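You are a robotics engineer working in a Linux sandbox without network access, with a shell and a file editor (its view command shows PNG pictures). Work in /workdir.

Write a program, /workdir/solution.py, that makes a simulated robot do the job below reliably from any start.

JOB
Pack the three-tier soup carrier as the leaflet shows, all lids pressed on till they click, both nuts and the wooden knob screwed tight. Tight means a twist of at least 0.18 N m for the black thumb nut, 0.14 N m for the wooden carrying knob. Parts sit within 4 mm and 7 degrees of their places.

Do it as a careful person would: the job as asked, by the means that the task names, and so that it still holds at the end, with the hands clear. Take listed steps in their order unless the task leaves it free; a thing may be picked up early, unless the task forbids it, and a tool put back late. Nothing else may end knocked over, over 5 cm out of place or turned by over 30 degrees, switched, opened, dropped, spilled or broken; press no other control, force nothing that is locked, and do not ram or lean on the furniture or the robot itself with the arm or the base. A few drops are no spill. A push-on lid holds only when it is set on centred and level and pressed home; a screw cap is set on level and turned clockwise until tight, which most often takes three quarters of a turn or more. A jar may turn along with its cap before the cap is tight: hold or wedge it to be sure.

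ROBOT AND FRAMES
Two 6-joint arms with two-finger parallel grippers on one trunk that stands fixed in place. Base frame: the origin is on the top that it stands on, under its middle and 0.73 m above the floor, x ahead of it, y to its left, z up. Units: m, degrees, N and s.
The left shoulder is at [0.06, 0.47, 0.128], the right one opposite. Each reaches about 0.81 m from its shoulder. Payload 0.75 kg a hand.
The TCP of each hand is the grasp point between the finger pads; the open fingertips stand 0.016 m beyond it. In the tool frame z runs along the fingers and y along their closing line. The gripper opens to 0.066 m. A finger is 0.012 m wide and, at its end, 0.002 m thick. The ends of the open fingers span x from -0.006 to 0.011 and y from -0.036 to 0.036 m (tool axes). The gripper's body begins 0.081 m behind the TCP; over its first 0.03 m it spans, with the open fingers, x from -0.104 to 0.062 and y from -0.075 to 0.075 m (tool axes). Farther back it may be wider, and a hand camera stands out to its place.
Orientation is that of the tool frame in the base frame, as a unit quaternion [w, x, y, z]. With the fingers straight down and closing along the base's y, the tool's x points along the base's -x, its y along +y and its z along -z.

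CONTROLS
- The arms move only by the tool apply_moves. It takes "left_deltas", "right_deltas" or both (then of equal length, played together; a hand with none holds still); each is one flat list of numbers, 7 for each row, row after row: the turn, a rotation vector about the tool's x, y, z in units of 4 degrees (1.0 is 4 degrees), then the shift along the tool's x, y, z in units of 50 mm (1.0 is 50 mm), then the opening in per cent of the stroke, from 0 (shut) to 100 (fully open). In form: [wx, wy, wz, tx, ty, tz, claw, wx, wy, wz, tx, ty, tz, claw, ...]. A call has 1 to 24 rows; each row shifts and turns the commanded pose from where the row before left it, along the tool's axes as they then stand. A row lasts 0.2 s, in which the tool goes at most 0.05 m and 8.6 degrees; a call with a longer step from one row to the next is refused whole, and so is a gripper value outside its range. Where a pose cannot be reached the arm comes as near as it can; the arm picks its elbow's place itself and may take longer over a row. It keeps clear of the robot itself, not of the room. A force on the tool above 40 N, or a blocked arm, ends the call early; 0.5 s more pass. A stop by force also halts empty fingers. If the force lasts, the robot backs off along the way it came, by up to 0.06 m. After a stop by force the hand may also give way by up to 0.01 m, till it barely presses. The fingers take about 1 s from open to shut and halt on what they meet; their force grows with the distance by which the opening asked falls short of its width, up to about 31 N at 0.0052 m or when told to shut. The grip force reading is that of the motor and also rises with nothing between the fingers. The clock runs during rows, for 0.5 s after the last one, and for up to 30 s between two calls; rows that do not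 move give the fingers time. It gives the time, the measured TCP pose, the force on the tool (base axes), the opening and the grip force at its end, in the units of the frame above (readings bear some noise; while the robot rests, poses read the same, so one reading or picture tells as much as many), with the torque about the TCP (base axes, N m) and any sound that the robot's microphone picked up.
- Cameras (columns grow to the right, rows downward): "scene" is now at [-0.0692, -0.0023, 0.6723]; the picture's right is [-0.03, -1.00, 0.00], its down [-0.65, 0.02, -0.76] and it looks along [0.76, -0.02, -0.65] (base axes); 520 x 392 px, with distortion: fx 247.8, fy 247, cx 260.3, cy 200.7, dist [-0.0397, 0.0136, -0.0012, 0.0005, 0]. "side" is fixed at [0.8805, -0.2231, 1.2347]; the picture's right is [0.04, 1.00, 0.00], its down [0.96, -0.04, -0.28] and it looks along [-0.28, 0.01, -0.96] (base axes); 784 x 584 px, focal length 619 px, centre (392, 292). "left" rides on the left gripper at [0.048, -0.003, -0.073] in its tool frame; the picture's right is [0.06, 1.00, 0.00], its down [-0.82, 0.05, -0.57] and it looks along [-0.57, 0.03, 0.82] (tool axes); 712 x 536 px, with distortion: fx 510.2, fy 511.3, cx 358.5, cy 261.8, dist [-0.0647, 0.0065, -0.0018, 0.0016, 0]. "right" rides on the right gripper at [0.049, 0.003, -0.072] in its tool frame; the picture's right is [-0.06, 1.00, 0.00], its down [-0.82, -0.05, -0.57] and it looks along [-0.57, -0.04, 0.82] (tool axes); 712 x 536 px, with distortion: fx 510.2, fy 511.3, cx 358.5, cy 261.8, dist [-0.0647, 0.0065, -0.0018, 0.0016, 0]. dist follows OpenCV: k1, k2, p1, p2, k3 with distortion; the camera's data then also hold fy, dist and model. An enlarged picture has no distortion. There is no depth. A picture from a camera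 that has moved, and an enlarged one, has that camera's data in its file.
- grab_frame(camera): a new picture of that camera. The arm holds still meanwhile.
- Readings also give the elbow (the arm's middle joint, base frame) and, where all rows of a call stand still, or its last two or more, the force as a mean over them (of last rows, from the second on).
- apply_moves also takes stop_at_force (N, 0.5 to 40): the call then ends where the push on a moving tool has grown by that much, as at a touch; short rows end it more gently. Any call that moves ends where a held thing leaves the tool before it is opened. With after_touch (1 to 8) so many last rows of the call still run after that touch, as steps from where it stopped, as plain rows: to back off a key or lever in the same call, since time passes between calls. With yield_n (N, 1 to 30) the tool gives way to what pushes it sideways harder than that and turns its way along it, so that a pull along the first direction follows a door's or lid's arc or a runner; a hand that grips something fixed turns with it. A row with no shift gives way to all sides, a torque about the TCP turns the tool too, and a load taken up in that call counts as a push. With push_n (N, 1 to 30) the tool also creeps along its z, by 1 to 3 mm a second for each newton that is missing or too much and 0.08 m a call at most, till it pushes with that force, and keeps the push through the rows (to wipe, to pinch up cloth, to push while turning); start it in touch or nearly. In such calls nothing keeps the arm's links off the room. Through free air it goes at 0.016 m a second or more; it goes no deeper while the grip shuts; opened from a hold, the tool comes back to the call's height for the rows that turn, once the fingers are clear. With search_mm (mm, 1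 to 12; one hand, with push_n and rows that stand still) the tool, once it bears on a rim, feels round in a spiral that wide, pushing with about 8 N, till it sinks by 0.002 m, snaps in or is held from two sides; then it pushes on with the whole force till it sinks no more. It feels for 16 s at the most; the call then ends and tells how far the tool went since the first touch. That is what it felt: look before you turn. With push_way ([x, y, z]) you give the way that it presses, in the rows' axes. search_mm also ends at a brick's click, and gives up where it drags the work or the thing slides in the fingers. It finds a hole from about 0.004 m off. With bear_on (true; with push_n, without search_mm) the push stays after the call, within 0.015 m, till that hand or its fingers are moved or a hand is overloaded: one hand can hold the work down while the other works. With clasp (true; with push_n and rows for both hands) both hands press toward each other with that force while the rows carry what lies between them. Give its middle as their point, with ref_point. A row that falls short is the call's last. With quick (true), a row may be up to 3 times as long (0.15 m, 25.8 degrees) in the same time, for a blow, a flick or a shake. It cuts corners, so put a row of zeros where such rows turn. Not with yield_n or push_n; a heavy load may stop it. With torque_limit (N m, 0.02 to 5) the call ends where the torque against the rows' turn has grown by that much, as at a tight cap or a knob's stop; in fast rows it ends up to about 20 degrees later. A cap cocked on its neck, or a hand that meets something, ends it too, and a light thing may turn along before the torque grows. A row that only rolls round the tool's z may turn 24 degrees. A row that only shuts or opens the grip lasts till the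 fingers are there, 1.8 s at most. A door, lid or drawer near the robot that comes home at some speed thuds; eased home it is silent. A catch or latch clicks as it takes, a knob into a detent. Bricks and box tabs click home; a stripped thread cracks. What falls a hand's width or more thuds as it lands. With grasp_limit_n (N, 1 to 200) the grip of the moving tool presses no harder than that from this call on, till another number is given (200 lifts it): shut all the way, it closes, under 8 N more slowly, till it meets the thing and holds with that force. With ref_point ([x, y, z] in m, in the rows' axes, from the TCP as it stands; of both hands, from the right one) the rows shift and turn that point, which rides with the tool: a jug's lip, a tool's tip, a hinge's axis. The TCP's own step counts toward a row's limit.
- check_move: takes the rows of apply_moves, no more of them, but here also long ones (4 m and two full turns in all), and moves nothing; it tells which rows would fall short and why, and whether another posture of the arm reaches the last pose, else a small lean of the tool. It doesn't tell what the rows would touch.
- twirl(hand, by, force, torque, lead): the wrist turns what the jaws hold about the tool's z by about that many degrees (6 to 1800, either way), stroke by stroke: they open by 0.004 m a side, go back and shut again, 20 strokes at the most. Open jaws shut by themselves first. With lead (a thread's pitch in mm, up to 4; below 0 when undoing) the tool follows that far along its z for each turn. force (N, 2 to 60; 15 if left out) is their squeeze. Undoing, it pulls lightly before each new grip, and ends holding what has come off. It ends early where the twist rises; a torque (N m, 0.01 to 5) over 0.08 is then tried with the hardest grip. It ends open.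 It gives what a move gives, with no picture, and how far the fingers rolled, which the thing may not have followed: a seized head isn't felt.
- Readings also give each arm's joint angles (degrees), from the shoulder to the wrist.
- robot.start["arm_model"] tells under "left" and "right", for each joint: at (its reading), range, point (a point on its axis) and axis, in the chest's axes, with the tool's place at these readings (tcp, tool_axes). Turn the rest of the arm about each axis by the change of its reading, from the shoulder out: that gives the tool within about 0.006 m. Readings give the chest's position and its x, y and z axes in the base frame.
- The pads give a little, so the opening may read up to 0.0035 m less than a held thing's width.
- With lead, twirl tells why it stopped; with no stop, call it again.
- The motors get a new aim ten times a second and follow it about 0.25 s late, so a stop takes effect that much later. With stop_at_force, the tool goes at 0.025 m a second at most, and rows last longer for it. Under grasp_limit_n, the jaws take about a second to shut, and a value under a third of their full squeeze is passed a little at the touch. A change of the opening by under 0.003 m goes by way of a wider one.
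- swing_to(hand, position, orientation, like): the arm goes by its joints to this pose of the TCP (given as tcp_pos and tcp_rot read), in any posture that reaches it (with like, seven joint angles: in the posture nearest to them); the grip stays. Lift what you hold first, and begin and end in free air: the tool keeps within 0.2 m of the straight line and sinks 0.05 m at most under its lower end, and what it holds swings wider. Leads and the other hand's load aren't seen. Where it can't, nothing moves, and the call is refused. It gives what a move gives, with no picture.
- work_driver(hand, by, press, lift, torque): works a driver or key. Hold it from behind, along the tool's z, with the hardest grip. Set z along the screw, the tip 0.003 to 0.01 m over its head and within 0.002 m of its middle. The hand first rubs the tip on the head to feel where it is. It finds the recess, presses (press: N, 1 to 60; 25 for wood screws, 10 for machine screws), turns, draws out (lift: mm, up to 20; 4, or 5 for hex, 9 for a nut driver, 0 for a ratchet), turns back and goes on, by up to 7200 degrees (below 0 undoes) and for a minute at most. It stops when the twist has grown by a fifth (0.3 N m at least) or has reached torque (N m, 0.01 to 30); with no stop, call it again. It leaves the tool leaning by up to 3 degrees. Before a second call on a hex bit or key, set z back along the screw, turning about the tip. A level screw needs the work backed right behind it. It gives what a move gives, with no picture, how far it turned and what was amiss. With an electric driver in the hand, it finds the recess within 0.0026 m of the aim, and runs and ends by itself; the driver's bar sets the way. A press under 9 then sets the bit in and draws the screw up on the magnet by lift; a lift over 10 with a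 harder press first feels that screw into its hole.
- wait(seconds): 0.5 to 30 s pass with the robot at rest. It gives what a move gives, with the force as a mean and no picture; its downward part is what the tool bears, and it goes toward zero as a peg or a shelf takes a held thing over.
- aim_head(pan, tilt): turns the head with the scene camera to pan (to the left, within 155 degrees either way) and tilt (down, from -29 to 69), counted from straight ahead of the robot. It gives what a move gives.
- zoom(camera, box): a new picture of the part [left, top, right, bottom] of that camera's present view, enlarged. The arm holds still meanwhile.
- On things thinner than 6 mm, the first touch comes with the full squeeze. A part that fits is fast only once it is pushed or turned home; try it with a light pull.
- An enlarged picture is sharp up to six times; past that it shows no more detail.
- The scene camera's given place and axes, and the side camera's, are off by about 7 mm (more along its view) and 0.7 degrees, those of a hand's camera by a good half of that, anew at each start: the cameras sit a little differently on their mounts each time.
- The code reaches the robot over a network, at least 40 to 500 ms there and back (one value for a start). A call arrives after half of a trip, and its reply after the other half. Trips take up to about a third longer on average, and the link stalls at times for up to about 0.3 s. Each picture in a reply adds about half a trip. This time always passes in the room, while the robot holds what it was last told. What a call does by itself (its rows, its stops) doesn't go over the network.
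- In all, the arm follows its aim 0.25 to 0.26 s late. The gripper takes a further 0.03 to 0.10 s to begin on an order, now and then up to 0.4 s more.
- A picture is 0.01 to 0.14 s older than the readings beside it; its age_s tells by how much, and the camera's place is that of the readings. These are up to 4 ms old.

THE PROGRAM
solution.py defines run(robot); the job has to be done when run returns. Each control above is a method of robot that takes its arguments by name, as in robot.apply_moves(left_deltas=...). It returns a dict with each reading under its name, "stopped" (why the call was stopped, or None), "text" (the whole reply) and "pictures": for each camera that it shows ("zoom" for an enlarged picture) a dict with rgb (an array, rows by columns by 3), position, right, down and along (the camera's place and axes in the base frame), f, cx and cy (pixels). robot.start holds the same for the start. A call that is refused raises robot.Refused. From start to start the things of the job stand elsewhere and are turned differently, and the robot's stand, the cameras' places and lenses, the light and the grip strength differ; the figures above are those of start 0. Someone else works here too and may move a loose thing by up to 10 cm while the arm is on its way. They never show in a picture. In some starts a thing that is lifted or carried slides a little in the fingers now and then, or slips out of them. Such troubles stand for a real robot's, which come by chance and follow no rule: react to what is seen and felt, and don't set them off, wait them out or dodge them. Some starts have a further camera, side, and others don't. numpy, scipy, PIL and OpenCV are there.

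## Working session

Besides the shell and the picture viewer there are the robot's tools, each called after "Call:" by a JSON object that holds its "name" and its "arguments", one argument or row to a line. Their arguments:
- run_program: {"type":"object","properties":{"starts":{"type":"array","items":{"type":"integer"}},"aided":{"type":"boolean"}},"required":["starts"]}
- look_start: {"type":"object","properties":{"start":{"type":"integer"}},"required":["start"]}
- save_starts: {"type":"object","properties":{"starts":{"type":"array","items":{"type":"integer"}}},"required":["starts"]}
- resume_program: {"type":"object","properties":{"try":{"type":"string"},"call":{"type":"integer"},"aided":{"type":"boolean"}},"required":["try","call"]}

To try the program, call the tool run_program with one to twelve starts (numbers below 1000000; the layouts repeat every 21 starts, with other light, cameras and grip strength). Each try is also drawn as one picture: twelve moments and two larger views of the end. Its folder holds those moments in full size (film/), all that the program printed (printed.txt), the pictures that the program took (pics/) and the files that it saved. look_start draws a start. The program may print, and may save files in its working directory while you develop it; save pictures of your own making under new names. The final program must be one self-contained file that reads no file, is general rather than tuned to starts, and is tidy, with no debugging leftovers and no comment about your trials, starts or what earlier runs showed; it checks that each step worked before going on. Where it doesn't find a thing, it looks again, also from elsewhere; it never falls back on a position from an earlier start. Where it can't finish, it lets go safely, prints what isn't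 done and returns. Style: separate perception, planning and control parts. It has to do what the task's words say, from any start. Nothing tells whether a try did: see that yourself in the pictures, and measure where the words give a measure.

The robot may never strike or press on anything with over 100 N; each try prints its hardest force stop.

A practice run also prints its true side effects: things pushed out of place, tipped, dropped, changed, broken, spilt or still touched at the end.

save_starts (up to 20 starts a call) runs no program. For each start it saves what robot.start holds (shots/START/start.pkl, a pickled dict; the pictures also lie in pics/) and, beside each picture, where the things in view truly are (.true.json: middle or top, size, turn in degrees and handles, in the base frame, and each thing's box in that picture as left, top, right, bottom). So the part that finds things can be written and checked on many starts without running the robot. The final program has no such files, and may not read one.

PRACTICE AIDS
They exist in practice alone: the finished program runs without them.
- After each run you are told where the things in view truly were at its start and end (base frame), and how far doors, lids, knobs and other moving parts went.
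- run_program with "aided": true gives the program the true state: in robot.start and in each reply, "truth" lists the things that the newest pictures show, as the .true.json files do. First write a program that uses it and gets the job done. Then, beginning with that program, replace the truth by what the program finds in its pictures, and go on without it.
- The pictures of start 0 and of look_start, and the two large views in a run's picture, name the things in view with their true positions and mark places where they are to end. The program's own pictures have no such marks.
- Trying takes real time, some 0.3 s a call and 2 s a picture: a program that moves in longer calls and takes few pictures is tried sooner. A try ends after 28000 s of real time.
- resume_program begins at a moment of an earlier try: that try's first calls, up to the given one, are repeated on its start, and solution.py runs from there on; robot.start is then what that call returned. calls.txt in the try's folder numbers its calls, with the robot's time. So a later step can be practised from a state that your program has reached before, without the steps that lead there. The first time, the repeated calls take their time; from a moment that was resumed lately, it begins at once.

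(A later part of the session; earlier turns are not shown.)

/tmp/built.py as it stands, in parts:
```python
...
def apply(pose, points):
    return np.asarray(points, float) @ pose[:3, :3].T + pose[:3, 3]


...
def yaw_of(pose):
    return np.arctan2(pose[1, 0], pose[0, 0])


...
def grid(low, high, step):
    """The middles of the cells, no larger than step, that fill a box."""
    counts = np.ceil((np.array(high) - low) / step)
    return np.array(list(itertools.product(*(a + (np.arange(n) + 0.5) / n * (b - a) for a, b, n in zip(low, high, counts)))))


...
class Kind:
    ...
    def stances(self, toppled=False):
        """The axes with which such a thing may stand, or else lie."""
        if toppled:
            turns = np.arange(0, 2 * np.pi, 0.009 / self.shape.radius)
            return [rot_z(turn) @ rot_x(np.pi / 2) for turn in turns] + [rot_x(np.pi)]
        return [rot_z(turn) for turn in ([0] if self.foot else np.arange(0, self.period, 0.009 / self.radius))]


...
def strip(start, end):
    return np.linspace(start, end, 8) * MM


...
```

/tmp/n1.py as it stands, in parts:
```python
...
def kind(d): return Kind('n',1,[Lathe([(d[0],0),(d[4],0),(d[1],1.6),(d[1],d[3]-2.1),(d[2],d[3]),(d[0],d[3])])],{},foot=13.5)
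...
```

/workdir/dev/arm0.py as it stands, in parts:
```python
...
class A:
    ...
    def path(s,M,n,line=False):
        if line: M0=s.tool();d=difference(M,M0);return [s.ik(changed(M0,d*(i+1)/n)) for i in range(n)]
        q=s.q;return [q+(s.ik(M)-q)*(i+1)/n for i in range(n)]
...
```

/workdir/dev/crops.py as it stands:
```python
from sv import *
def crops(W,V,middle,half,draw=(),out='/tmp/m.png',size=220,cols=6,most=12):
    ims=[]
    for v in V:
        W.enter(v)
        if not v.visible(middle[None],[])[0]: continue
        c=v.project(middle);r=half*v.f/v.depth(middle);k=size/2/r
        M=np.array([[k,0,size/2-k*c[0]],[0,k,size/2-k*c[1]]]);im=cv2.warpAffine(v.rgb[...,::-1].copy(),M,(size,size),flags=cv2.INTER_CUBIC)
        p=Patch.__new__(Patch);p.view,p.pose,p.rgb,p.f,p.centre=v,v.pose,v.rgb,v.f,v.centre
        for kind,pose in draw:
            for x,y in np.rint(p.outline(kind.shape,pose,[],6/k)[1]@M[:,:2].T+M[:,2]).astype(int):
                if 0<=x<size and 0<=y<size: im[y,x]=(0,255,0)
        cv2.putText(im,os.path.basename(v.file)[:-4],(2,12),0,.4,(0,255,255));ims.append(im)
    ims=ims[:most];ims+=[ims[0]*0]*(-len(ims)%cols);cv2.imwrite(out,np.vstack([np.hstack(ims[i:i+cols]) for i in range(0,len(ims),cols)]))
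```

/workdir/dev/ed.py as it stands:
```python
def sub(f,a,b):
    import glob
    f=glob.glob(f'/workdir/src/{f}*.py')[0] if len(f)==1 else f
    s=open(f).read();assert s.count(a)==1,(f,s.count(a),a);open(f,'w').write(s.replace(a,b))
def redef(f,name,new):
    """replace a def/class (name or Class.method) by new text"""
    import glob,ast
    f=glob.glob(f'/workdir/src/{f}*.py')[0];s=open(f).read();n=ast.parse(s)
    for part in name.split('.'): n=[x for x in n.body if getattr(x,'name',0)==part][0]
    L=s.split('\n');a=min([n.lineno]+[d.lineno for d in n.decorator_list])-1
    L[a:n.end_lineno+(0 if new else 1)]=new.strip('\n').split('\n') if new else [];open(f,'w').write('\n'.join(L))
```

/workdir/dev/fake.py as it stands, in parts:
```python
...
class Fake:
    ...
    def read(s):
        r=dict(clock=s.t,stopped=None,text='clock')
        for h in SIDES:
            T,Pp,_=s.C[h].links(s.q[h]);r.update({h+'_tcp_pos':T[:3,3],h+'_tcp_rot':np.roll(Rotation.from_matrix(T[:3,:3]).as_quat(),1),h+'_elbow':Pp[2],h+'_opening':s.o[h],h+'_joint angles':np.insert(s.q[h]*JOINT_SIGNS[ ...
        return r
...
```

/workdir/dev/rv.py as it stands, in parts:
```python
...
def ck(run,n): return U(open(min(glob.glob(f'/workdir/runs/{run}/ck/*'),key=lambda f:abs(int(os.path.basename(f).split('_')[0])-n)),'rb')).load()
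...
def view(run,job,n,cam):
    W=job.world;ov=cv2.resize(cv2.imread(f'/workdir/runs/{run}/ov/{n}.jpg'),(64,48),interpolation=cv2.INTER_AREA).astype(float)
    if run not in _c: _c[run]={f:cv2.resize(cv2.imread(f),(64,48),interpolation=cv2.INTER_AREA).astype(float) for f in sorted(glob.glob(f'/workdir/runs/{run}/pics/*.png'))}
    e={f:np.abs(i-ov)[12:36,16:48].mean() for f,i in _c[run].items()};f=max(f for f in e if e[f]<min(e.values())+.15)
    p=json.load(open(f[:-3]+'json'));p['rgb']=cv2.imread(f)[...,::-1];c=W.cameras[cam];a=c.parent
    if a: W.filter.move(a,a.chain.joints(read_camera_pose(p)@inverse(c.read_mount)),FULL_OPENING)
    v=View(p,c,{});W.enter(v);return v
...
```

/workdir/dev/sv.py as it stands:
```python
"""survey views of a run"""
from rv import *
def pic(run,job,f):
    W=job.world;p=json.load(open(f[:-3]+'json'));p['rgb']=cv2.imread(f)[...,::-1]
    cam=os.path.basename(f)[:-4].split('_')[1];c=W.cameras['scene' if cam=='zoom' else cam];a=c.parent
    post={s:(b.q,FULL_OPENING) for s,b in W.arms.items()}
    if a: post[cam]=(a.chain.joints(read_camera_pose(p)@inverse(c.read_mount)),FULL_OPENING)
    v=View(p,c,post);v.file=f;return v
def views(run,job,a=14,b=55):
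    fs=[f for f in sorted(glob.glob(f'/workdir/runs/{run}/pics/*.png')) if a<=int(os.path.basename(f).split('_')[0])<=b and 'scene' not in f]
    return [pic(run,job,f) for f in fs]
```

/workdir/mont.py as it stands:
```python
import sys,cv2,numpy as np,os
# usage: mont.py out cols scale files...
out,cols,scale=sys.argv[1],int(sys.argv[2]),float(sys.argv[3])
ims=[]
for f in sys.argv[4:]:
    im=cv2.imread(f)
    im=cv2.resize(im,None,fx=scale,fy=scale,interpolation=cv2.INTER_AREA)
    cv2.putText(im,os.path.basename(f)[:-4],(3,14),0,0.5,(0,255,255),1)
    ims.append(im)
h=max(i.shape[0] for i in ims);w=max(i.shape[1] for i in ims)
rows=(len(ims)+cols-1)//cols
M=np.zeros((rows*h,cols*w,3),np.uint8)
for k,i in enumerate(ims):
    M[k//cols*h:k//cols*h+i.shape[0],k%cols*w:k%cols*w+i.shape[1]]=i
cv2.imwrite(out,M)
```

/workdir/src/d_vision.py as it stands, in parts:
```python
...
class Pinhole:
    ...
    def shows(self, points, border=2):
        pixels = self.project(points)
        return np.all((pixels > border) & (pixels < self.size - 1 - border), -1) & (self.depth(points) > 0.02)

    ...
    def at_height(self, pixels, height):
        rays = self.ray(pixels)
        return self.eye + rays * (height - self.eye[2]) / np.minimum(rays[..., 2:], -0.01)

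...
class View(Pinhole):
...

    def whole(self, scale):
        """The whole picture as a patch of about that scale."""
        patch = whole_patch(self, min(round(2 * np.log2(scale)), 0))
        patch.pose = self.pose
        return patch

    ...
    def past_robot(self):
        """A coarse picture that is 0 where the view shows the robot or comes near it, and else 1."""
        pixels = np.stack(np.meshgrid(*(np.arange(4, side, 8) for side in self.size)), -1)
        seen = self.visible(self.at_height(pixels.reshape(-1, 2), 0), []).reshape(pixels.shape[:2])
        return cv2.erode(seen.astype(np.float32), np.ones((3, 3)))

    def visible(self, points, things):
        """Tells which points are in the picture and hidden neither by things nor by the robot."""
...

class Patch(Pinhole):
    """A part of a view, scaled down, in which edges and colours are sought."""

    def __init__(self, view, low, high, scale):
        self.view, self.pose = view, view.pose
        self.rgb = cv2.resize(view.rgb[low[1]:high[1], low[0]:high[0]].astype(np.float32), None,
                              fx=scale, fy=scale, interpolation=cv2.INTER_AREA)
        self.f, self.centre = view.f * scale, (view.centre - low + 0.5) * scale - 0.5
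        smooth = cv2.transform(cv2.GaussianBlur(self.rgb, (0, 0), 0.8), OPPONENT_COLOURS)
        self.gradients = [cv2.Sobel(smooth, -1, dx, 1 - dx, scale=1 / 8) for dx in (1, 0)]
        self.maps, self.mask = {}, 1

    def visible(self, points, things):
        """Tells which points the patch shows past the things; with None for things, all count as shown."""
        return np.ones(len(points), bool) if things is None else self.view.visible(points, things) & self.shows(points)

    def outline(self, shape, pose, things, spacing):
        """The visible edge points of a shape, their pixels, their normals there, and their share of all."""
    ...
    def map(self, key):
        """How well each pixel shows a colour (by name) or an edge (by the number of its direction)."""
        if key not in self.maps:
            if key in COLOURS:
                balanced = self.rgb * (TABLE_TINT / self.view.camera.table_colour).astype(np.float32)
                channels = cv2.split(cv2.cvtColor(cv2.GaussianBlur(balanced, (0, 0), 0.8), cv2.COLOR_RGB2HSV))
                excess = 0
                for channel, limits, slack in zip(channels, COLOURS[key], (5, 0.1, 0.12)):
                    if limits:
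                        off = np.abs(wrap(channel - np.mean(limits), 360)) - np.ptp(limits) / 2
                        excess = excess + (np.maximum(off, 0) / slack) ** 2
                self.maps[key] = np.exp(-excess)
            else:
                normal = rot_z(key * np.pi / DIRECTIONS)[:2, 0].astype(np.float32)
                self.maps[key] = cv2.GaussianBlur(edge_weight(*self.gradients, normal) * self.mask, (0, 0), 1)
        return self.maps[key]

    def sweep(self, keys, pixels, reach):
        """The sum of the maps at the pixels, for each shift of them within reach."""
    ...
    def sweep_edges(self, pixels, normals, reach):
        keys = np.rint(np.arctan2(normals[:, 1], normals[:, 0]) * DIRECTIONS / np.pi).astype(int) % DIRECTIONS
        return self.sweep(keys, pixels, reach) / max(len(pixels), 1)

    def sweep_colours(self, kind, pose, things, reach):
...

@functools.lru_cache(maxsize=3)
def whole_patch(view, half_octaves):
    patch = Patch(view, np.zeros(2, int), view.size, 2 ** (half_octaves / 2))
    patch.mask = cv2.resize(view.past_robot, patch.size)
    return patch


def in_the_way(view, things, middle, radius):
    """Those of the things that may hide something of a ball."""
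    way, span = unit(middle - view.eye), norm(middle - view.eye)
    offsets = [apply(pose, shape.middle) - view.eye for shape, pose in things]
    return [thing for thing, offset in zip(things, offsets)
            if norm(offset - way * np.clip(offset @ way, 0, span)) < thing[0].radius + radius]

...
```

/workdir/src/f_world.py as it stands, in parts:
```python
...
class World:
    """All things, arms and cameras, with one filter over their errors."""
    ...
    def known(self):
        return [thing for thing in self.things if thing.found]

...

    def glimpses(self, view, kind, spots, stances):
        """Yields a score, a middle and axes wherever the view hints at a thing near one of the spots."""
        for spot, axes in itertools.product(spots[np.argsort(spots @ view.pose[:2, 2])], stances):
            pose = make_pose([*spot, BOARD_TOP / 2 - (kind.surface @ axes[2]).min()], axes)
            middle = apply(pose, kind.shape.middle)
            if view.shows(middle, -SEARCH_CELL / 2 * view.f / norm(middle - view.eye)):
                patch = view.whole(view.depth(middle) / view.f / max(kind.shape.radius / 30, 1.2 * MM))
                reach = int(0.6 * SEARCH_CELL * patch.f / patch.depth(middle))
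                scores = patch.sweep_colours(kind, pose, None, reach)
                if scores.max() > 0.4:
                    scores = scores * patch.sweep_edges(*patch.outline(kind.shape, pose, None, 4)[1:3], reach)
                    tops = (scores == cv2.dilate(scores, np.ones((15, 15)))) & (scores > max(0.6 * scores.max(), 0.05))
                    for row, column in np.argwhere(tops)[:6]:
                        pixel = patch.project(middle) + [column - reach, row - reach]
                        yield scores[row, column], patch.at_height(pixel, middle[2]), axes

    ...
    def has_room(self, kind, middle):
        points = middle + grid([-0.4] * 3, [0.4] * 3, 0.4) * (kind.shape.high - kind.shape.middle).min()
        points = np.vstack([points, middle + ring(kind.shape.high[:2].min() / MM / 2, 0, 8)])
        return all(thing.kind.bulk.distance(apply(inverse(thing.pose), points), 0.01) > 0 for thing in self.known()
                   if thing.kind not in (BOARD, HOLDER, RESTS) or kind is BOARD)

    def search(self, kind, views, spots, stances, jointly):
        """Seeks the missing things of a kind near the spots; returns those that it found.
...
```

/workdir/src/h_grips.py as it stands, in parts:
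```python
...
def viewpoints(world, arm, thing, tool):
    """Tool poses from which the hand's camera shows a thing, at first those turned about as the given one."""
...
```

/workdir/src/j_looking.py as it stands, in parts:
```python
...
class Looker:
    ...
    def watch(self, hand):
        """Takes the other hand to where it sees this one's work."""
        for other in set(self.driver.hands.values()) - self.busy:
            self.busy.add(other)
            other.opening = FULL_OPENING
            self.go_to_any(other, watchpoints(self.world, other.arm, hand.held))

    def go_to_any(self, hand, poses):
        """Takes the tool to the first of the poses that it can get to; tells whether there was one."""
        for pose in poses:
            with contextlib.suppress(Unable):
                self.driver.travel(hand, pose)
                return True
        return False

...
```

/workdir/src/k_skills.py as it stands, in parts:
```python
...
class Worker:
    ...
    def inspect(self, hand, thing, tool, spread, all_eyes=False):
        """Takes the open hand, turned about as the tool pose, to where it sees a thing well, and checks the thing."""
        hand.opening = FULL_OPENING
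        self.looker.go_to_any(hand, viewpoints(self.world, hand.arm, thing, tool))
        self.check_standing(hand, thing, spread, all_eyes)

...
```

View /tmp/m.png

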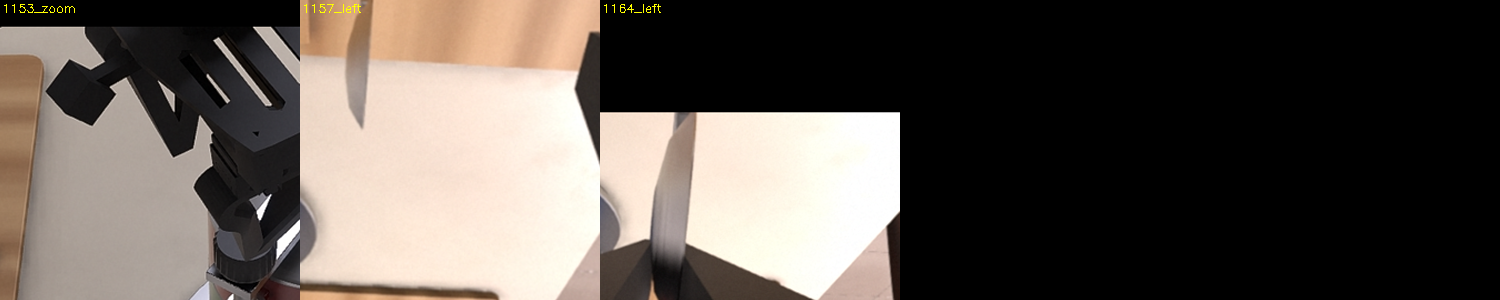

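```bash
cd /workdir && ls runs/037_start48/pics/*.png | sed 's/.*\///' | sort -n | tail -50 | tr '\n' ' '; echo; ls runs/036_start23/pics/*.png | sed 's/.*\///' | sort -n | tail -3 | tr '\n' ' '; ls runs/036_start23;  cat > dev/q48.py <<'E'
from crops import *
run='037_start48';job=ck(run,1100);W=job.world;V=views(run,job,1175,1260)
crops(W,V,np.array([.552,.066,.002]),.1,[],size=300,cols=5,most=10)
E
./py dev/q48.py
```

```text
1302_right.png 1304_right.png 1306_right.png 1308_zoom.png 1309_zoom.png 1310_zoom.png 1311_zoom.png 1312_zoom.png 1315_left.png 1317_left.png 1320_left.png 1322_left.png 1324_left.png 1327_left.png 1329_left.png 1331_left.png 1335_right.png 1337_right.png 1340_right.png 1343_right.png 1345_right.png 1348_right.png 1350_right.png 1352_right.png 1354_zoom.png 1355_zoom.png 1356_zoom.png 1357_zoom.png 1358_zoom.png 1361_left.png 1363_left.png 1366_left.png 1368_left.png 1370_left.png 1372_left.png 1374_left.png 1376_left.png 1379_right.png 1381_right.png 1383_right.png 1385_right.png 1387_right.png 1389_right.png 1391_right.png 1393_right.png 1395_zoom.png 1396_zoom.png 1397_zoom.png 1398_zoom.png 1399_zoom.png 
1391_zoom.png 1392_zoom.png 1393_zoom.png calls.txt
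ck
film
film.png
log.txt
ov
pics
printed.txt
solution.py
src
world.pkl
```

View /tmp/m.png

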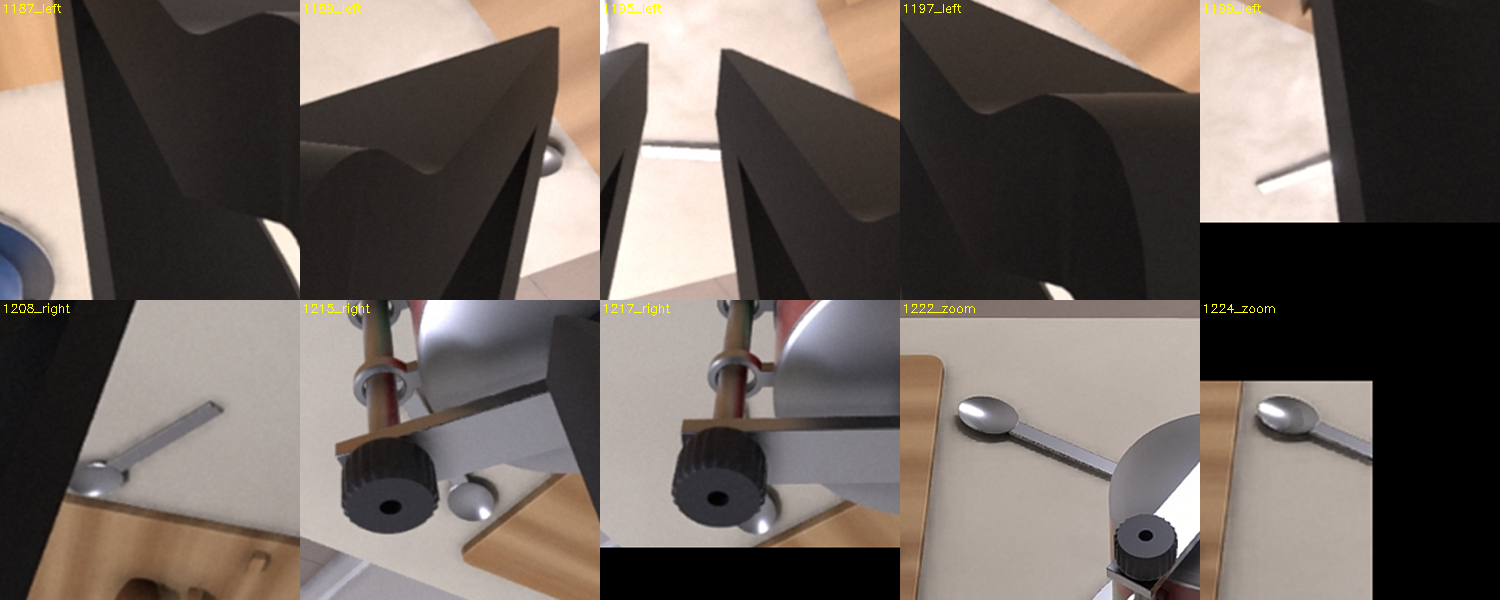

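```bash
cd /workdir && cat > dev/e4.py <<'E'
from ed import *
sub('f','grid([-0.4] * 3, [0.4] * 3, 0.4)','grid([-0.6] * 3, [0.6] * 3, 0.4)')
sub('j','''        """Takes the tool to the first of the poses that it can get to; tells whether there was one."""
''','''        """Takes the open hand to the first of the poses that it can get to; tells whether there was one."""
        hand.opening = FULL_OPENING
''')
sub('j','''            other.opening = FULL_OPENING
''','')
sub('k','''        hand.opening = FULL_OPENING
        self.looker.go_to_any(hand, viewpoints(self.world, hand.arm, thing, tool))''','''        self.looker.go_to_any(hand, viewpoints(self.world, hand.arm, thing, tool))''')
sub('k','''            hand.opening = FULL_OPENING
            above''','''            above''')
sub('dev/sv.py',"for f in sorted(glob.glob(f'/workdir/runs/{run}/pics/*.png'))","for f in sorted(glob.glob(f'/workdir/runs/{run}/pics/*.png'),key=lambda f:int(os.path.basename(f).split('_')[0]))")
E
./py dev/e4.py; cat > dev/q48b.py <<'E'
from crops import *
oe=World.examine;L=[]
def ex(self,views,kind,middle,stances):
    r=oe(self,views,kind,middle,stances);L.append(r);print('  ex',os.path.basename(views[0].file),middle/MM,'%.0f'%(yaw_of(stances[0])/DEG),'-> %.2f'%r[0],r[1] is not None and apply(r[1],kind.shape.middle)/MM);return r
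World.examine=ex
if 'steel' in sys.argv: SPOON.paints={'steel':np.vstack([strip((0,y,15),(0,y,138)) for y in (-2.2,2.2)])}
for run,a,b in (('037_start48',1200,1226),('036_start23',1352,1393)):
    job=ck(run,1100);W=job.world;V=views(run,job,a,b);W.of(SPOON)[0].relative=None;W.observe=W.place=lambda *a:0
    if '23' in run: V=[v for v in V if 'left' not in v.file]
    for top in (True,):
        t=time.time();W.search(SPOON,V,TABLE_SPOTS,SPOON.stances(top),True);print(run,top,time.time()-t)
E
./py dev/q48b.py steel
```

```text
  ex 1208_right.png [ 488.4 -118.3    6.7] -100 -> 0.30 [ 485.5 -122.2    4.3]
  ex 1217_right.png [ 491.7 -122.4    6.7] 89 -> 0.34 [ 488.2 -123.6   10.5]
  ex 1222_zoom.png [ 435.5 -117.6    6.7] -100 -> 0.35 [ 436.1 -120.3    3.9]
  ex 1225_zoom.png [ 431.6 -119.4    6.7] -93 -> 0.34 [ 428.4 -119.4    4.5]
  ex 1222_zoom.png [ 640.8 -165.8    6.7] 178 -> 0.34 [ 635.3 -164.8    8.4]
  ex 1223_zoom.png [ 638.9 -164.5    6.7] 178 -> 0.34 [ 635.2 -164.2    8.5]
  ex 1217_right.png [ 504.8 -117.2    6.7] -93 -> 0.27 [ 498.2 -120.6    2.9]
  ex 1208_right.png [ 414.1 -120.2    6.7] 96 -> 0.36 [ 415.8 -121.8    4.6]
  ex 1210_right.png [ 409.7 -120.7    6.7] 96 -> 0.36 [ 411.4 -122.0    4.8]
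  ex 1215_right.png [ 474.2 -123.4    6.7] -86 -> 0.42 [ 472.8 -123.9    8.7]
  ex 1215_right.png [ 528.6 -120.0    6.7] 96 -> 0.33 [ 534.1 -122.7    5.1]
  ex 1210_right.png [ 524.0 -119.2    6.7] -93 -> 0.30 [ 521.0 -122.8    4.9]
  ex 1215_right.png [ 509.1 -115.8    6.7] 96 -> 0.30 [ 509.3 -122.2    4.4]
037_start48 True 21.19027304649353
  ex 1352_zoom.png [ 423.9 -121.3    6.7] -100 -> 0.30 [ 426.1 -125.8   -3.1]
  ex 1393_zoom.png [ 423.9 -121.3    6.7] -100 -> 0.30 [ 425.7 -125.8   -3.0]
  ex 1393_zoom.png [ 441.8 -125.1    6.7] 96 -> 0.31 [ 444.3 -126.6    1.9]
  ex 1352_zoom.png [ 441.8 -125.1    6.7] 96 -> 0.31 [ 444.3 -126.6    1.9]
  ex 1383_right.png [ 461.0 -125.3    6.7] -93 -> 0.30 [ 466.2 -122.6    0.0]
  ex 1390_zoom.png [ 461.3 -129.0    6.7] -93 -> 0.35 [ 456.9 -125.7    1.8]
  ex 1375_right.png [ 468.3 -462.5   78.1] 0 -> 0.23 [ 471.0 -462.2   80.9]
  ex 1391_zoom.png [ 667.3 -352.2    6.7] 0 -> 0.23 [ 651.4 -354.6   12.1]
  ex 1391_zoom.png [ 668.1 -353.9    6.7] 0 -> 0.25 [ 668.5 -353.5   -3.6]
  ex 1393_zoom.png [520.1 -83.2   6.7] 55 -> 0.02 [531.2 -70.2   2.9]
  ex 1352_zoom.png [520.1 -83.2   6.7] 55 -> 0.02 [531.2 -70.2   3.0]
  ex 1391_zoom.png [ 405.7 -125.9    6.7] -72 -> 0.17 [ 403.0 -127.7    8.1]
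  ex 1387_right.png [ 404.0 -127.9    6.7] -93 -> 0.35 [ 402.0 -128.4    9.5]
036_start23 True 22.071778059005737
```

```bash
cd /workdir && cat > dev/e5.py <<'E'
from ed import *
sub('d','''    def whole(self, scale):
        """The whole picture as a patch of about that scale."""
        patch = whole_patch(self, min(round(2 * np.log2(scale)), 0))
''','''    def whole(self, scale, known=()):
        """The whole picture as a patch of about that scale, without the edges of the robot and of known things."""
        patch = whole_patch(self, min(round(2 * np.log2(scale)), 0), tuple(known))
''')
sub('d','''        self.maps, self.mask = {}, 1
''','''        self.maps, self.masks = {}, [1] * DIRECTIONS
''')
sub('d','normal) * self.mask,','normal) * self.masks[key],')
sub('d','''        keys = np.rint(np.arctan2(normals[:, 1], normals[:, 0]) * DIRECTIONS / np.pi).astype(int) % DIRECTIONS
        return self.sweep(keys, pixels, reach) / max(len(pixels), 1)
''','''        return self.sweep(directions(normals), pixels, reach) / max(len(pixels), 1)
''')
sub('d','''class Patch(Pinhole):''','''def directions(normals):
    return np.rint(np.arctan2(normals[:, 1], normals[:, 0]) * DIRECTIONS / np.pi).astype(int) % DIRECTIONS


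class Patch(Pinhole):''')
redef('d','whole_patch','''
@functools.lru_cache(maxsize=3)
def whole_patch(view, half_octaves, known):
    patch = Patch(view, np.zeros(2, int), view.size, 2 ** (half_octaves / 2))
    masks = np.tile(cv2.resize(view.past_robot, patch.size), (DIRECTIONS, 1, 1))
    for thing in known:
        if patch.shows(apply(thing.pose, thing.kind.surface)).any():
            _, pixels, normals, _ = patch.outline(thing.kind.shape, thing.pose, [], 3)
            for turn in (-1, 0, 1):
                masks[((directions(normals) + turn) % DIRECTIONS, *np.rint(pixels).astype(int).T[::-1])] = 0
    patch.masks = [cv2.erode(mask, np.ones((7, 7))) for mask in masks]
    return patch
''')
sub('d','''        """A coarse picture that is 0 where the view shows the robot or comes near it, and else 1."""
        pixels = np.stack(np.meshgrid(*(np.arange(4, side, 8) for side in self.size)), -1)
        seen = self.visible(self.at_height(pixels.reshape(-1, 2), 0), []).reshape(pixels.shape[:2])
        return cv2.erode(seen.astype(np.float32), np.ones((3, 3)))
''','''        """A coarse picture that is 0 where the view shows the robot, and else 1."""
        pixels = np.stack(np.meshgrid(*(np.arange(4, side, 8) for side in self.size)), -1)
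        return self.visible(self.at_height(pixels.reshape(-1, 2), 0), []).reshape(pixels.shape[:2]).astype(np.uint8)
''')
sub('f','def glimpses(self, view, kind, spots, stances):','def glimpses(self, view, kind, spots, stances):')
sub('f','''max(kind.shape.radius / 30, 1.2 * MM))''','''np.clip(kind.radius / 25, 1.2 * MM, None), self.known())''')
E
./py dev/e5.py; ./py dev/q48b.py steel; cat runs/036_start23/printed.txt | tail -3
```

```text
  ex 1212_right.png [ 557.4 -672.3    6.7] -86 -> 0.34 [ 559.0 -681.1    0.6]
  ex 1212_right.png [ 547.8 -672.5    6.7] -86 -> 0.31 [ 546.8 -684.3    0.0]
  ex 1208_right.png [557.8  57.0   6.7] 151 -> 0.52 [557.7  65.3   4.4]
  ex 1215_right.png [841.6 110.2  78.1] 0 -> 0.46 [850.5 115.0  73.7]
  ex 1215_right.png [796.9  86.3  78.1] 0 -> 0.44 [807.1  91.0  74.5]
  ex 1212_right.png [ 567.0 -672.6    6.7] 89 -> 0.31 [ 563.8 -681.8   -0.2]
  ex 1208_right.png [558.2  64.5   6.7] 158 -> 0.47 [558.4  66.4   4.0]
  ex 1203_right.png [ 551.4 -656.1    6.7] -86 -> 0.25 [ 555.8 -679.4    0.6]
  ex 1212_right.png [ 716.5 -669.6    6.7] -79 -> 0.28 [ 719.8 -682.7   -1.5]
  ex 1225_zoom.png [ 225.8 -135.1    6.7] 69 -> 0.26 [ 230.4 -137.0    3.7]
  ex 1219_right.png [ 227.9 -137.9    6.7] 69 -> 0.26 [ 230.1 -136.9    3.6]
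  ex 1212_right.png [ 573.2 -654.2    6.7] 103 -> 0.23 [ 577.6 -667.5    2.1]
  ex 1212_right.png [ 588.7 -671.7    6.7] 89 -> 0.36 [ 590.8 -681.2    1.3]
037_start48 True 26.619407176971436
  ex 1377_right.png [510.4  15.6   6.7] 48 -> 0.68 [511.7  21.5   1.6]
  ex 1377_right.png [508.2  17.0   6.7] 55 -> 0.69 [511.7  21.9   1.2]
  ex 1377_right.png [476.1  41.3   6.7] -127 -> 0.61 [477.9  49.0   1.6]
  ex 1377_right.png [498.8  26.4   6.7] -134 -> 0.32 [502.0  31.1   0.0]
  ex 1381_right.png [ 626.8 -663.1    6.7] -86 -> 0.38 [ 630.7 -673.6   -0.3]
  ex 1377_right.png [493.4  27.4   6.7] -127 -> 0.48 [494.1  36.0   1.7]
  ex 1381_right.png [ 619.5 -661.5    6.7] -79 -> 0.31 [ 622.5 -671.5    2.1]
  ex 1387_right.png [238.6  29.6   6.7] 21 -> 0.00 False
  ex 1381_right.png [ 604.3 -661.1    6.7] 96 -> 0.33 [ 607.1 -673.9   -0.2]
  ex 1387_right.png [238.7  -9.6   6.7] 27 -> 0.00 False
  ex 1381_right.png [ 552.5 -664.3    6.7] -86 -> 0.37 [ 554.5 -673.9    2.3]
  ex 1387_right.png [238.5  -3.5   6.7] 14 -> 0.00 False
  ex 1377_right.png [476.8  42.3   6.7] -134 -> 0.60 [477.9  48.7   1.8]
036_start23 True 29.022382497787476
                                       ^^^^^^^^^^^^^^^^^^^^^^^^^^
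KeyError: 'too many'
```

```bash
cd /workdir && W=140 ./lr 037 37 205 226 | tail -16; grep -E "MOVE|SEAT [a-z]|FOUND|UNABLE" runs/037_start37/log.txt | awk '$1>222 && $1<800' | sed -E "s/ [0-9]+s +/ /" | cut -c1-135 | grep -v True | head -40
```

```text
210 see right roll ok q0.69 v0.73 s1.2 [1.5 0.2 0.3 -1.6 -0.7 0.0] +4
211 see scene roll ok q0.71 v0.45 s1.6 [-0.9 1.6 1.6 -0.2 0.4 -0.0] +3
211 SEAT roll False [6.0 3.9 -0.2 -1.9 -0.3 0.0]
211 MOVE roll right pitch -10 at [3.4 0.0 30.5] cost 3.9/12.1 [350.1 6.1 11.1] tilt 2 -> [398.0 -343.3 9.0] rest
212 see right roll ok q0.70 v0.73 s0.7 [-0.4 -0.8 0.2 -1.1 -0.2 0.0] +4
217 settle 2 [0.7 -0.3 9.0] -> [0.2 -0.2 0.2]
218 see right roll ok q0.75 v1.00 s0.8 [-0.3 0.5 1.3 0.1 -0.4 0.0] +2
221 fingers [40.6]
222 UNABLE the roll is not in the hand as it should be ['bring', 'f', 'take', 'check_held']
223 fingers [0.0]
224 FIND roll [349.0 8.2 0.0]
278 UNABLE the roll is nowhere to be seen ['recover', 'f', 'find_again', 'seek']
278 MOVE roll right pitch -15 at [4.0 0.0 22.3] cost 0.2/4.0 [414.6 -213.9 9.0] tilt 0 -> [344.1 2.2 22.3] SEAT
439 UNABLE the roll does not go in ['fill', 'bring', 'insert', 'grope']
454 MOVE roll right pitch 20 at [-0.9 0.0 24.7] cost 0.1/4.2 [418.8 -214.9 37.1] tilt 6 -> [343.0 2.5 22.1] SEAT
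493 SEAT roll False [-0.5 2.1 0.3 -0.2 -0.1 0.0]
494 MOVE roll right pitch -15 at [4.0 0.0 22.3] cost 0.2/4.5 [514.8 -256.4 8.9] tilt 0 -> [359.4 -63.5 22.5] SEAT
529 SEAT roll False [-0.7 -0.5 0.2 -0.6 -1.0 0.0]
574 MOVE roll right pitch 20 at [-0.9 0.0 24.7] cost 0.2/4.4 [416.2 -213.5 8.9] tilt 0 -> [384.1 -22.4 22.3] SEAT
607 SEAT roll False [-0.1 0.8 0.1 -0.0 0.3 -0.0]
608 MOVE green tin right pitch 15 at [-15.1 56.7 50.9] cost 0.1/2.5 [587.6 -386.2 9.0] tilt 0 -> [351.2 -30.4 53.3] SEAT
730 UNABLE the frame is not where it was ['insert', 'leave', 'inspect', 'check_standing']
736 MOVE pot right pitch 10 at [0.6 0.0 29.9] cost 0.2/3.5 [344.4 -148.4 9.2] tilt 1 -> [326.9 -18.3 56.5] SEAT
769 SEAT pot False [-0.2 -0.2 0.9 0.2 0.2 -0.0]
770 MOVE pot left pitch 38 at [-3.3 0.0 30.9] cost 1.5/9.1 [614.2 59.5 -0.1] tilt 0 -> [500.7 0.0 0.0] rest
792 MOVE pot right pitch 20 at [-0.9 0.0 30.7] cost 1.4/4.9 [500.4 -0.0 0.2] tilt 1 -> [375.6 -45.1 57.3] SEAT
```

```bash
cd /workdir && W=120 ./lr 037 37 180 209 | grep -v "see scene" | tail -22;  W=120 ./lr 037 37 290 310 | grep -v "see scene"| tail -8; W=120 ./lr 037 37 530 574 | head -5; cd runs/037_start37/ov; python ../../../mont.py /tmp/m.jpg 3 0.6 $(ls | sort -n | awk -F. '$1>=196 && $1<=218' | sed -n '1p;3p;5p;7p') $(ls | sort -n | awk -F. '$1>=300' | head -2)
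```

```text
181 see left roll ok q0.66 v0.80 s2.1 [-0.0 -5.2 -1.3 2.5 0.2 0.6] +3
183 see right roll ok q0.81 v0.93 s0.8 [-0.0 0.1 -0.1 0.0 0.1 0.0] +3
185 see left roll ok q0.51 v0.41 s1.0 [0.1 -1.4 -1.2 0.3 0.2 0.1] +3
187 settle 2 [-0.5 -0.5 1.7] -> [-0.1 -0.5 -1.2]
188 sink 5.3 [-0.2 0.1 -4.7] F [-1.5 -3.6 2.2]
189 see right roll ok q0.79 v0.90 s0.5 [-0.1 -0.1 -0.0 -0.1 0.5 -0.4] +3
189 gate True [-0.6 -0.5 -3.0 -0.3 0.5 -0.0]
190 settle 1 [-0.5 -0.4 6.0] -> [0.3 -0.4 0.1]
190 letgo [0.3 -0.4 11.1] tilt 0
193 see right roll ok q0.65 v1.00 s1.2 [1.3 -1.1 1.0 -0.2 0.2 -0.0] +3
194 fingers [32.3]
199 settle 5 [1.3 -1.8 -1.5] -> [-0.1 1.2 1.2]
199 letgo [-0.1 1.2 2.9] tilt 0
202 see right roll ok q0.74 v0.87 s1.6 [2.5 1.7 0.6 -0.1 -0.1 0.0] +3
204 fingers [0.0]
298 see left roll ok q0.54 v0.40 s1.5 [-0.1 -1.6 -1.6 0.5 0.0 0.1] +3
305 settle 7 [2.0 0.4 4.6] -> [0.8 -0.2 0.3]
306 sink 6.8 [-0.1 0.1 -1.8] F [-2.9 -4.0 5.1]
307 sink 5.1 [0.1 0.0 -0.2] F [-3.0 -4.0 5.5]
308 see right roll faint q0.49 v0.90 s2.8 [0.7 -1.3 0.7 1.0 0.7 -0.8] +2
309 sink -1.9 [0.3 0.2 2.0] F [4.3 6.2 -3.7]
309 gate False [2.2 -0.8 4.1 1.5 0.5 -0.0]
310 see right roll ok q0.67 v0.89 s1.0 [0.1 -0.1 -0.1 -0.3 -0.1 0.3] +2
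574 MOVE roll right pitch 20 at [-0.9 0.0 24.7] cost 0.2/4.4 [416.2 -213.5 8.9] tilt 0 -> [384.1 -22.4 22.3] SEAT
```

View /tmp/m.jpg

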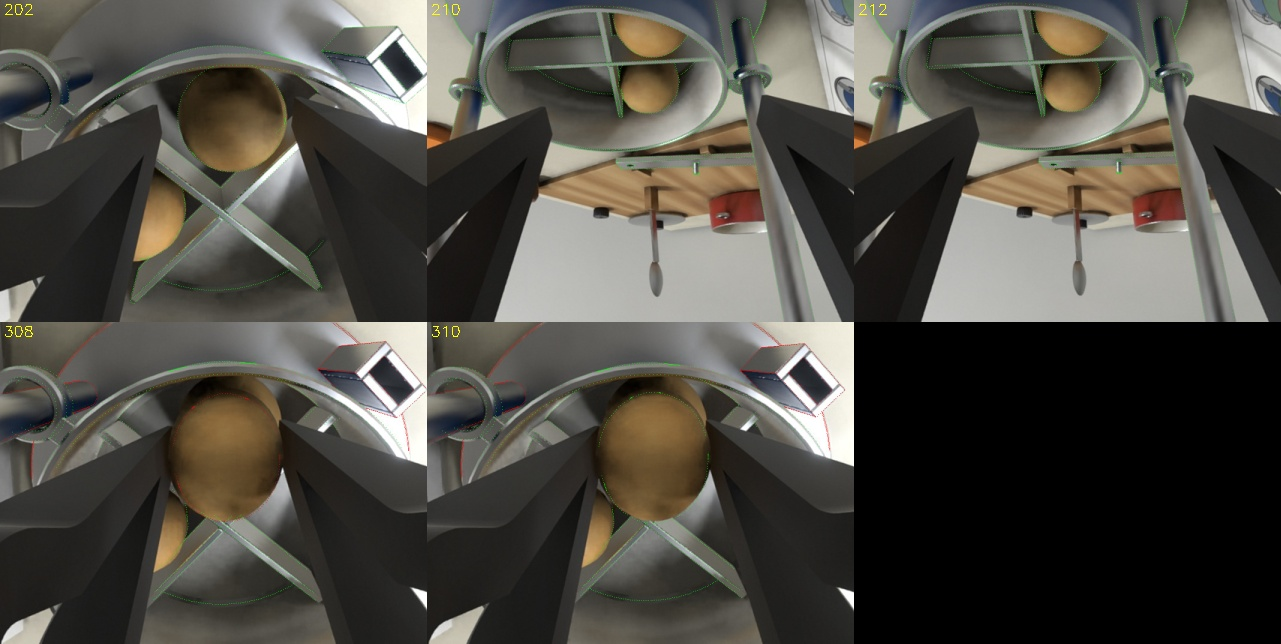

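```bash
cd /workdir && cat > dev/rs.py <<'E'
import re,sys,glob,numpy as np
def vec(l): return np.array(re.findall(r'\[([^\]]*)\]',l)[0].split(),float)
n=0;plain=[]
for f in sorted(sum((glob.glob(f'/workdir/runs/{r}_*/log.txt') for r in sys.argv[1:]),[])):
    T=open(f).read()
    for b in T.split('MOVE ')[1:]:
        L=b.split('\n')
        if not(L[0].startswith('roll') and L[0].endswith('SEAT')): continue
        lg=[i for i,l in enumerate(L) if 'letgo' in l];se=[l for l in L if 'SEAT roll' in l];n+=1
        if not lg or not se: continue
        fi=[vec(l)[0] for l in L if 'fingers' in l and '[' in l and 'UNABLE' not in l]
        first=vec(L[lg[0]])[:2]+vec(L[lg[0]+1])[:2]
        if len(fi)>1: print(f.split('/')[-2],L[0].split(' at')[0],'drop %.0f'%vec(L[lg[0]])[2],'first',first.round(1),'fingers',*fi,'letgo',[vec(L[i]).tolist() for i in lg[1:]],'end',vec(se[0])[:2])
        else: plain.append((np.hypot(*vec(se[0])[:2]),fi[0],vec(L[lg[0]])[2]))
p=np.array(plain);print(n,len(p),np.percentile(p,[5,50,90,100],axis=0).T)
E
python dev/rs.py 036 037
```

```text
037_start37 roll right pitch -15 drop 12 first [-0.3  2.7] fingers 32.3 31.7 letgo [[0.4, -0.1, 0.1]] end [-0.2  0.2]
037_start37 roll right pitch -15 drop 11 first [ 1.6 -1.5] fingers 34.3 32.3 0.0 letgo [[-0.1, 1.2, 2.9]] end [6.  3.9]
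037_start37 roll right pitch 20 drop 10 first [-2.3  0.7] fingers 32.3 30.4 letgo [[0.4, 0.6, 2.0]] end [-0.5  2.1]
037_start45 roll right pitch -15 drop 11 first [-1.3 -0.7] fingers 33.6 30.0 letgo [[-0.7, -0.1, 2.3]] end [-0.7 -0.9]
037_start47 roll right pitch -15 drop 11 first [-1.3 -2.8] fingers 31.2 32.4 letgo [[0.0, 0.1, 3.1]] end [-0.7 -0.9]
037_start48 roll right pitch -15 drop 12 first [ 0.2 -2.6] fingers 31.2 33.0 letgo [[-0.2, -0.6, 1.5]] end [ 0. -0.]
037_start48 roll right pitch -15 drop 12 first [ 2.  -0.4] fingers 32.4 33.6 letgo [[0.5, 0.2, 2.7]] end [-0.1  0.3]
037_start52 roll right pitch 10 drop 22 first [-3.9 -2.8] fingers 31.4 0.0 letgo [] end [-3.8 -1.9]
037_start52 roll right pitch -20 drop 11 first [2.2 1. ] fingers 32.0 31.7 letgo [[-0.3, -0.3, 0.7]] end [-3.1  0.7]
037_start77 roll left pitch 20 drop 10 first [-3.6  1.2] fingers 33.1 29.5 letgo [[-0.3, 0.2, 1.0]] end [2.  2.2]
037_start77 roll left pitch -15 drop 11 first [0.6 2.2] fingers 31.5 31.2 letgo [[0.1, -0.4, 3.0]] end [1.1 2.2]
100 86 [[ 0.31622777  1.07002377  2.19317122  2.78028775]
 [30.875      32.5        34.25       35.7       ]
 [10.1        11.         11.95       16.6       ]]
```

```bash
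cd /workdir; wc -l src/*.py; ls dev | head -100; ls runs | tail -15
```

```text
   318 src/a_geometry.py
   112 src/b_kinematics.py
   117 src/c_parts.py
   356 src/d_vision.py
   212 src/e_belief.py
   306 src/f_world.py
   186 src/g_paths.py
   527 src/h_grips.py
   210 src/i_control.py
   163 src/j_looking.py
   377 src/k_skills.py
   133 src/l_job.py
  3017 total
__pycache__
anchor.py
arm0.py
bun.pkl
bun.py
cal1.pkl
cal1.py
cal2.py
cal3.py
colours.py
cr.py
crop.py
crops.py
dims.py
dims2.py
e1.py
e2.py
e3.py
e4.py
e5.py
ed.py
exp_servo.py
exp_survey.py
fake.py
feas.py
fing.pkl
fing.py
fing2.py
fing3.py
fing4.py
gates.py
harness.py
hough.py
k0.py
kick.py
off.py
off2.py
off3.py
off4.py
ortho.py
ov.py
par.json
post.py
q40.py
q45.py
q48.py
q48b.py
q59.py
q59b.py
qs.py
reh.py
rests.py
rolls.py
rs.py
rv.py
shp.py
sp.py
srch.py
srv.py
st.py
stair.py
stn.py
stn2.py
stn3.py
stub.py
sv.py
sw.py
sw2.py
sw3.py
top.py
tr.py
tri.py
vis.py
why.py
036_start42
036_start54
036_start56
037_start36
037_start37
037_start39
037_start40
037_start44
037_start45
037_start47
037_start48
037_start52
037_start55
037_start59
037_start77
```

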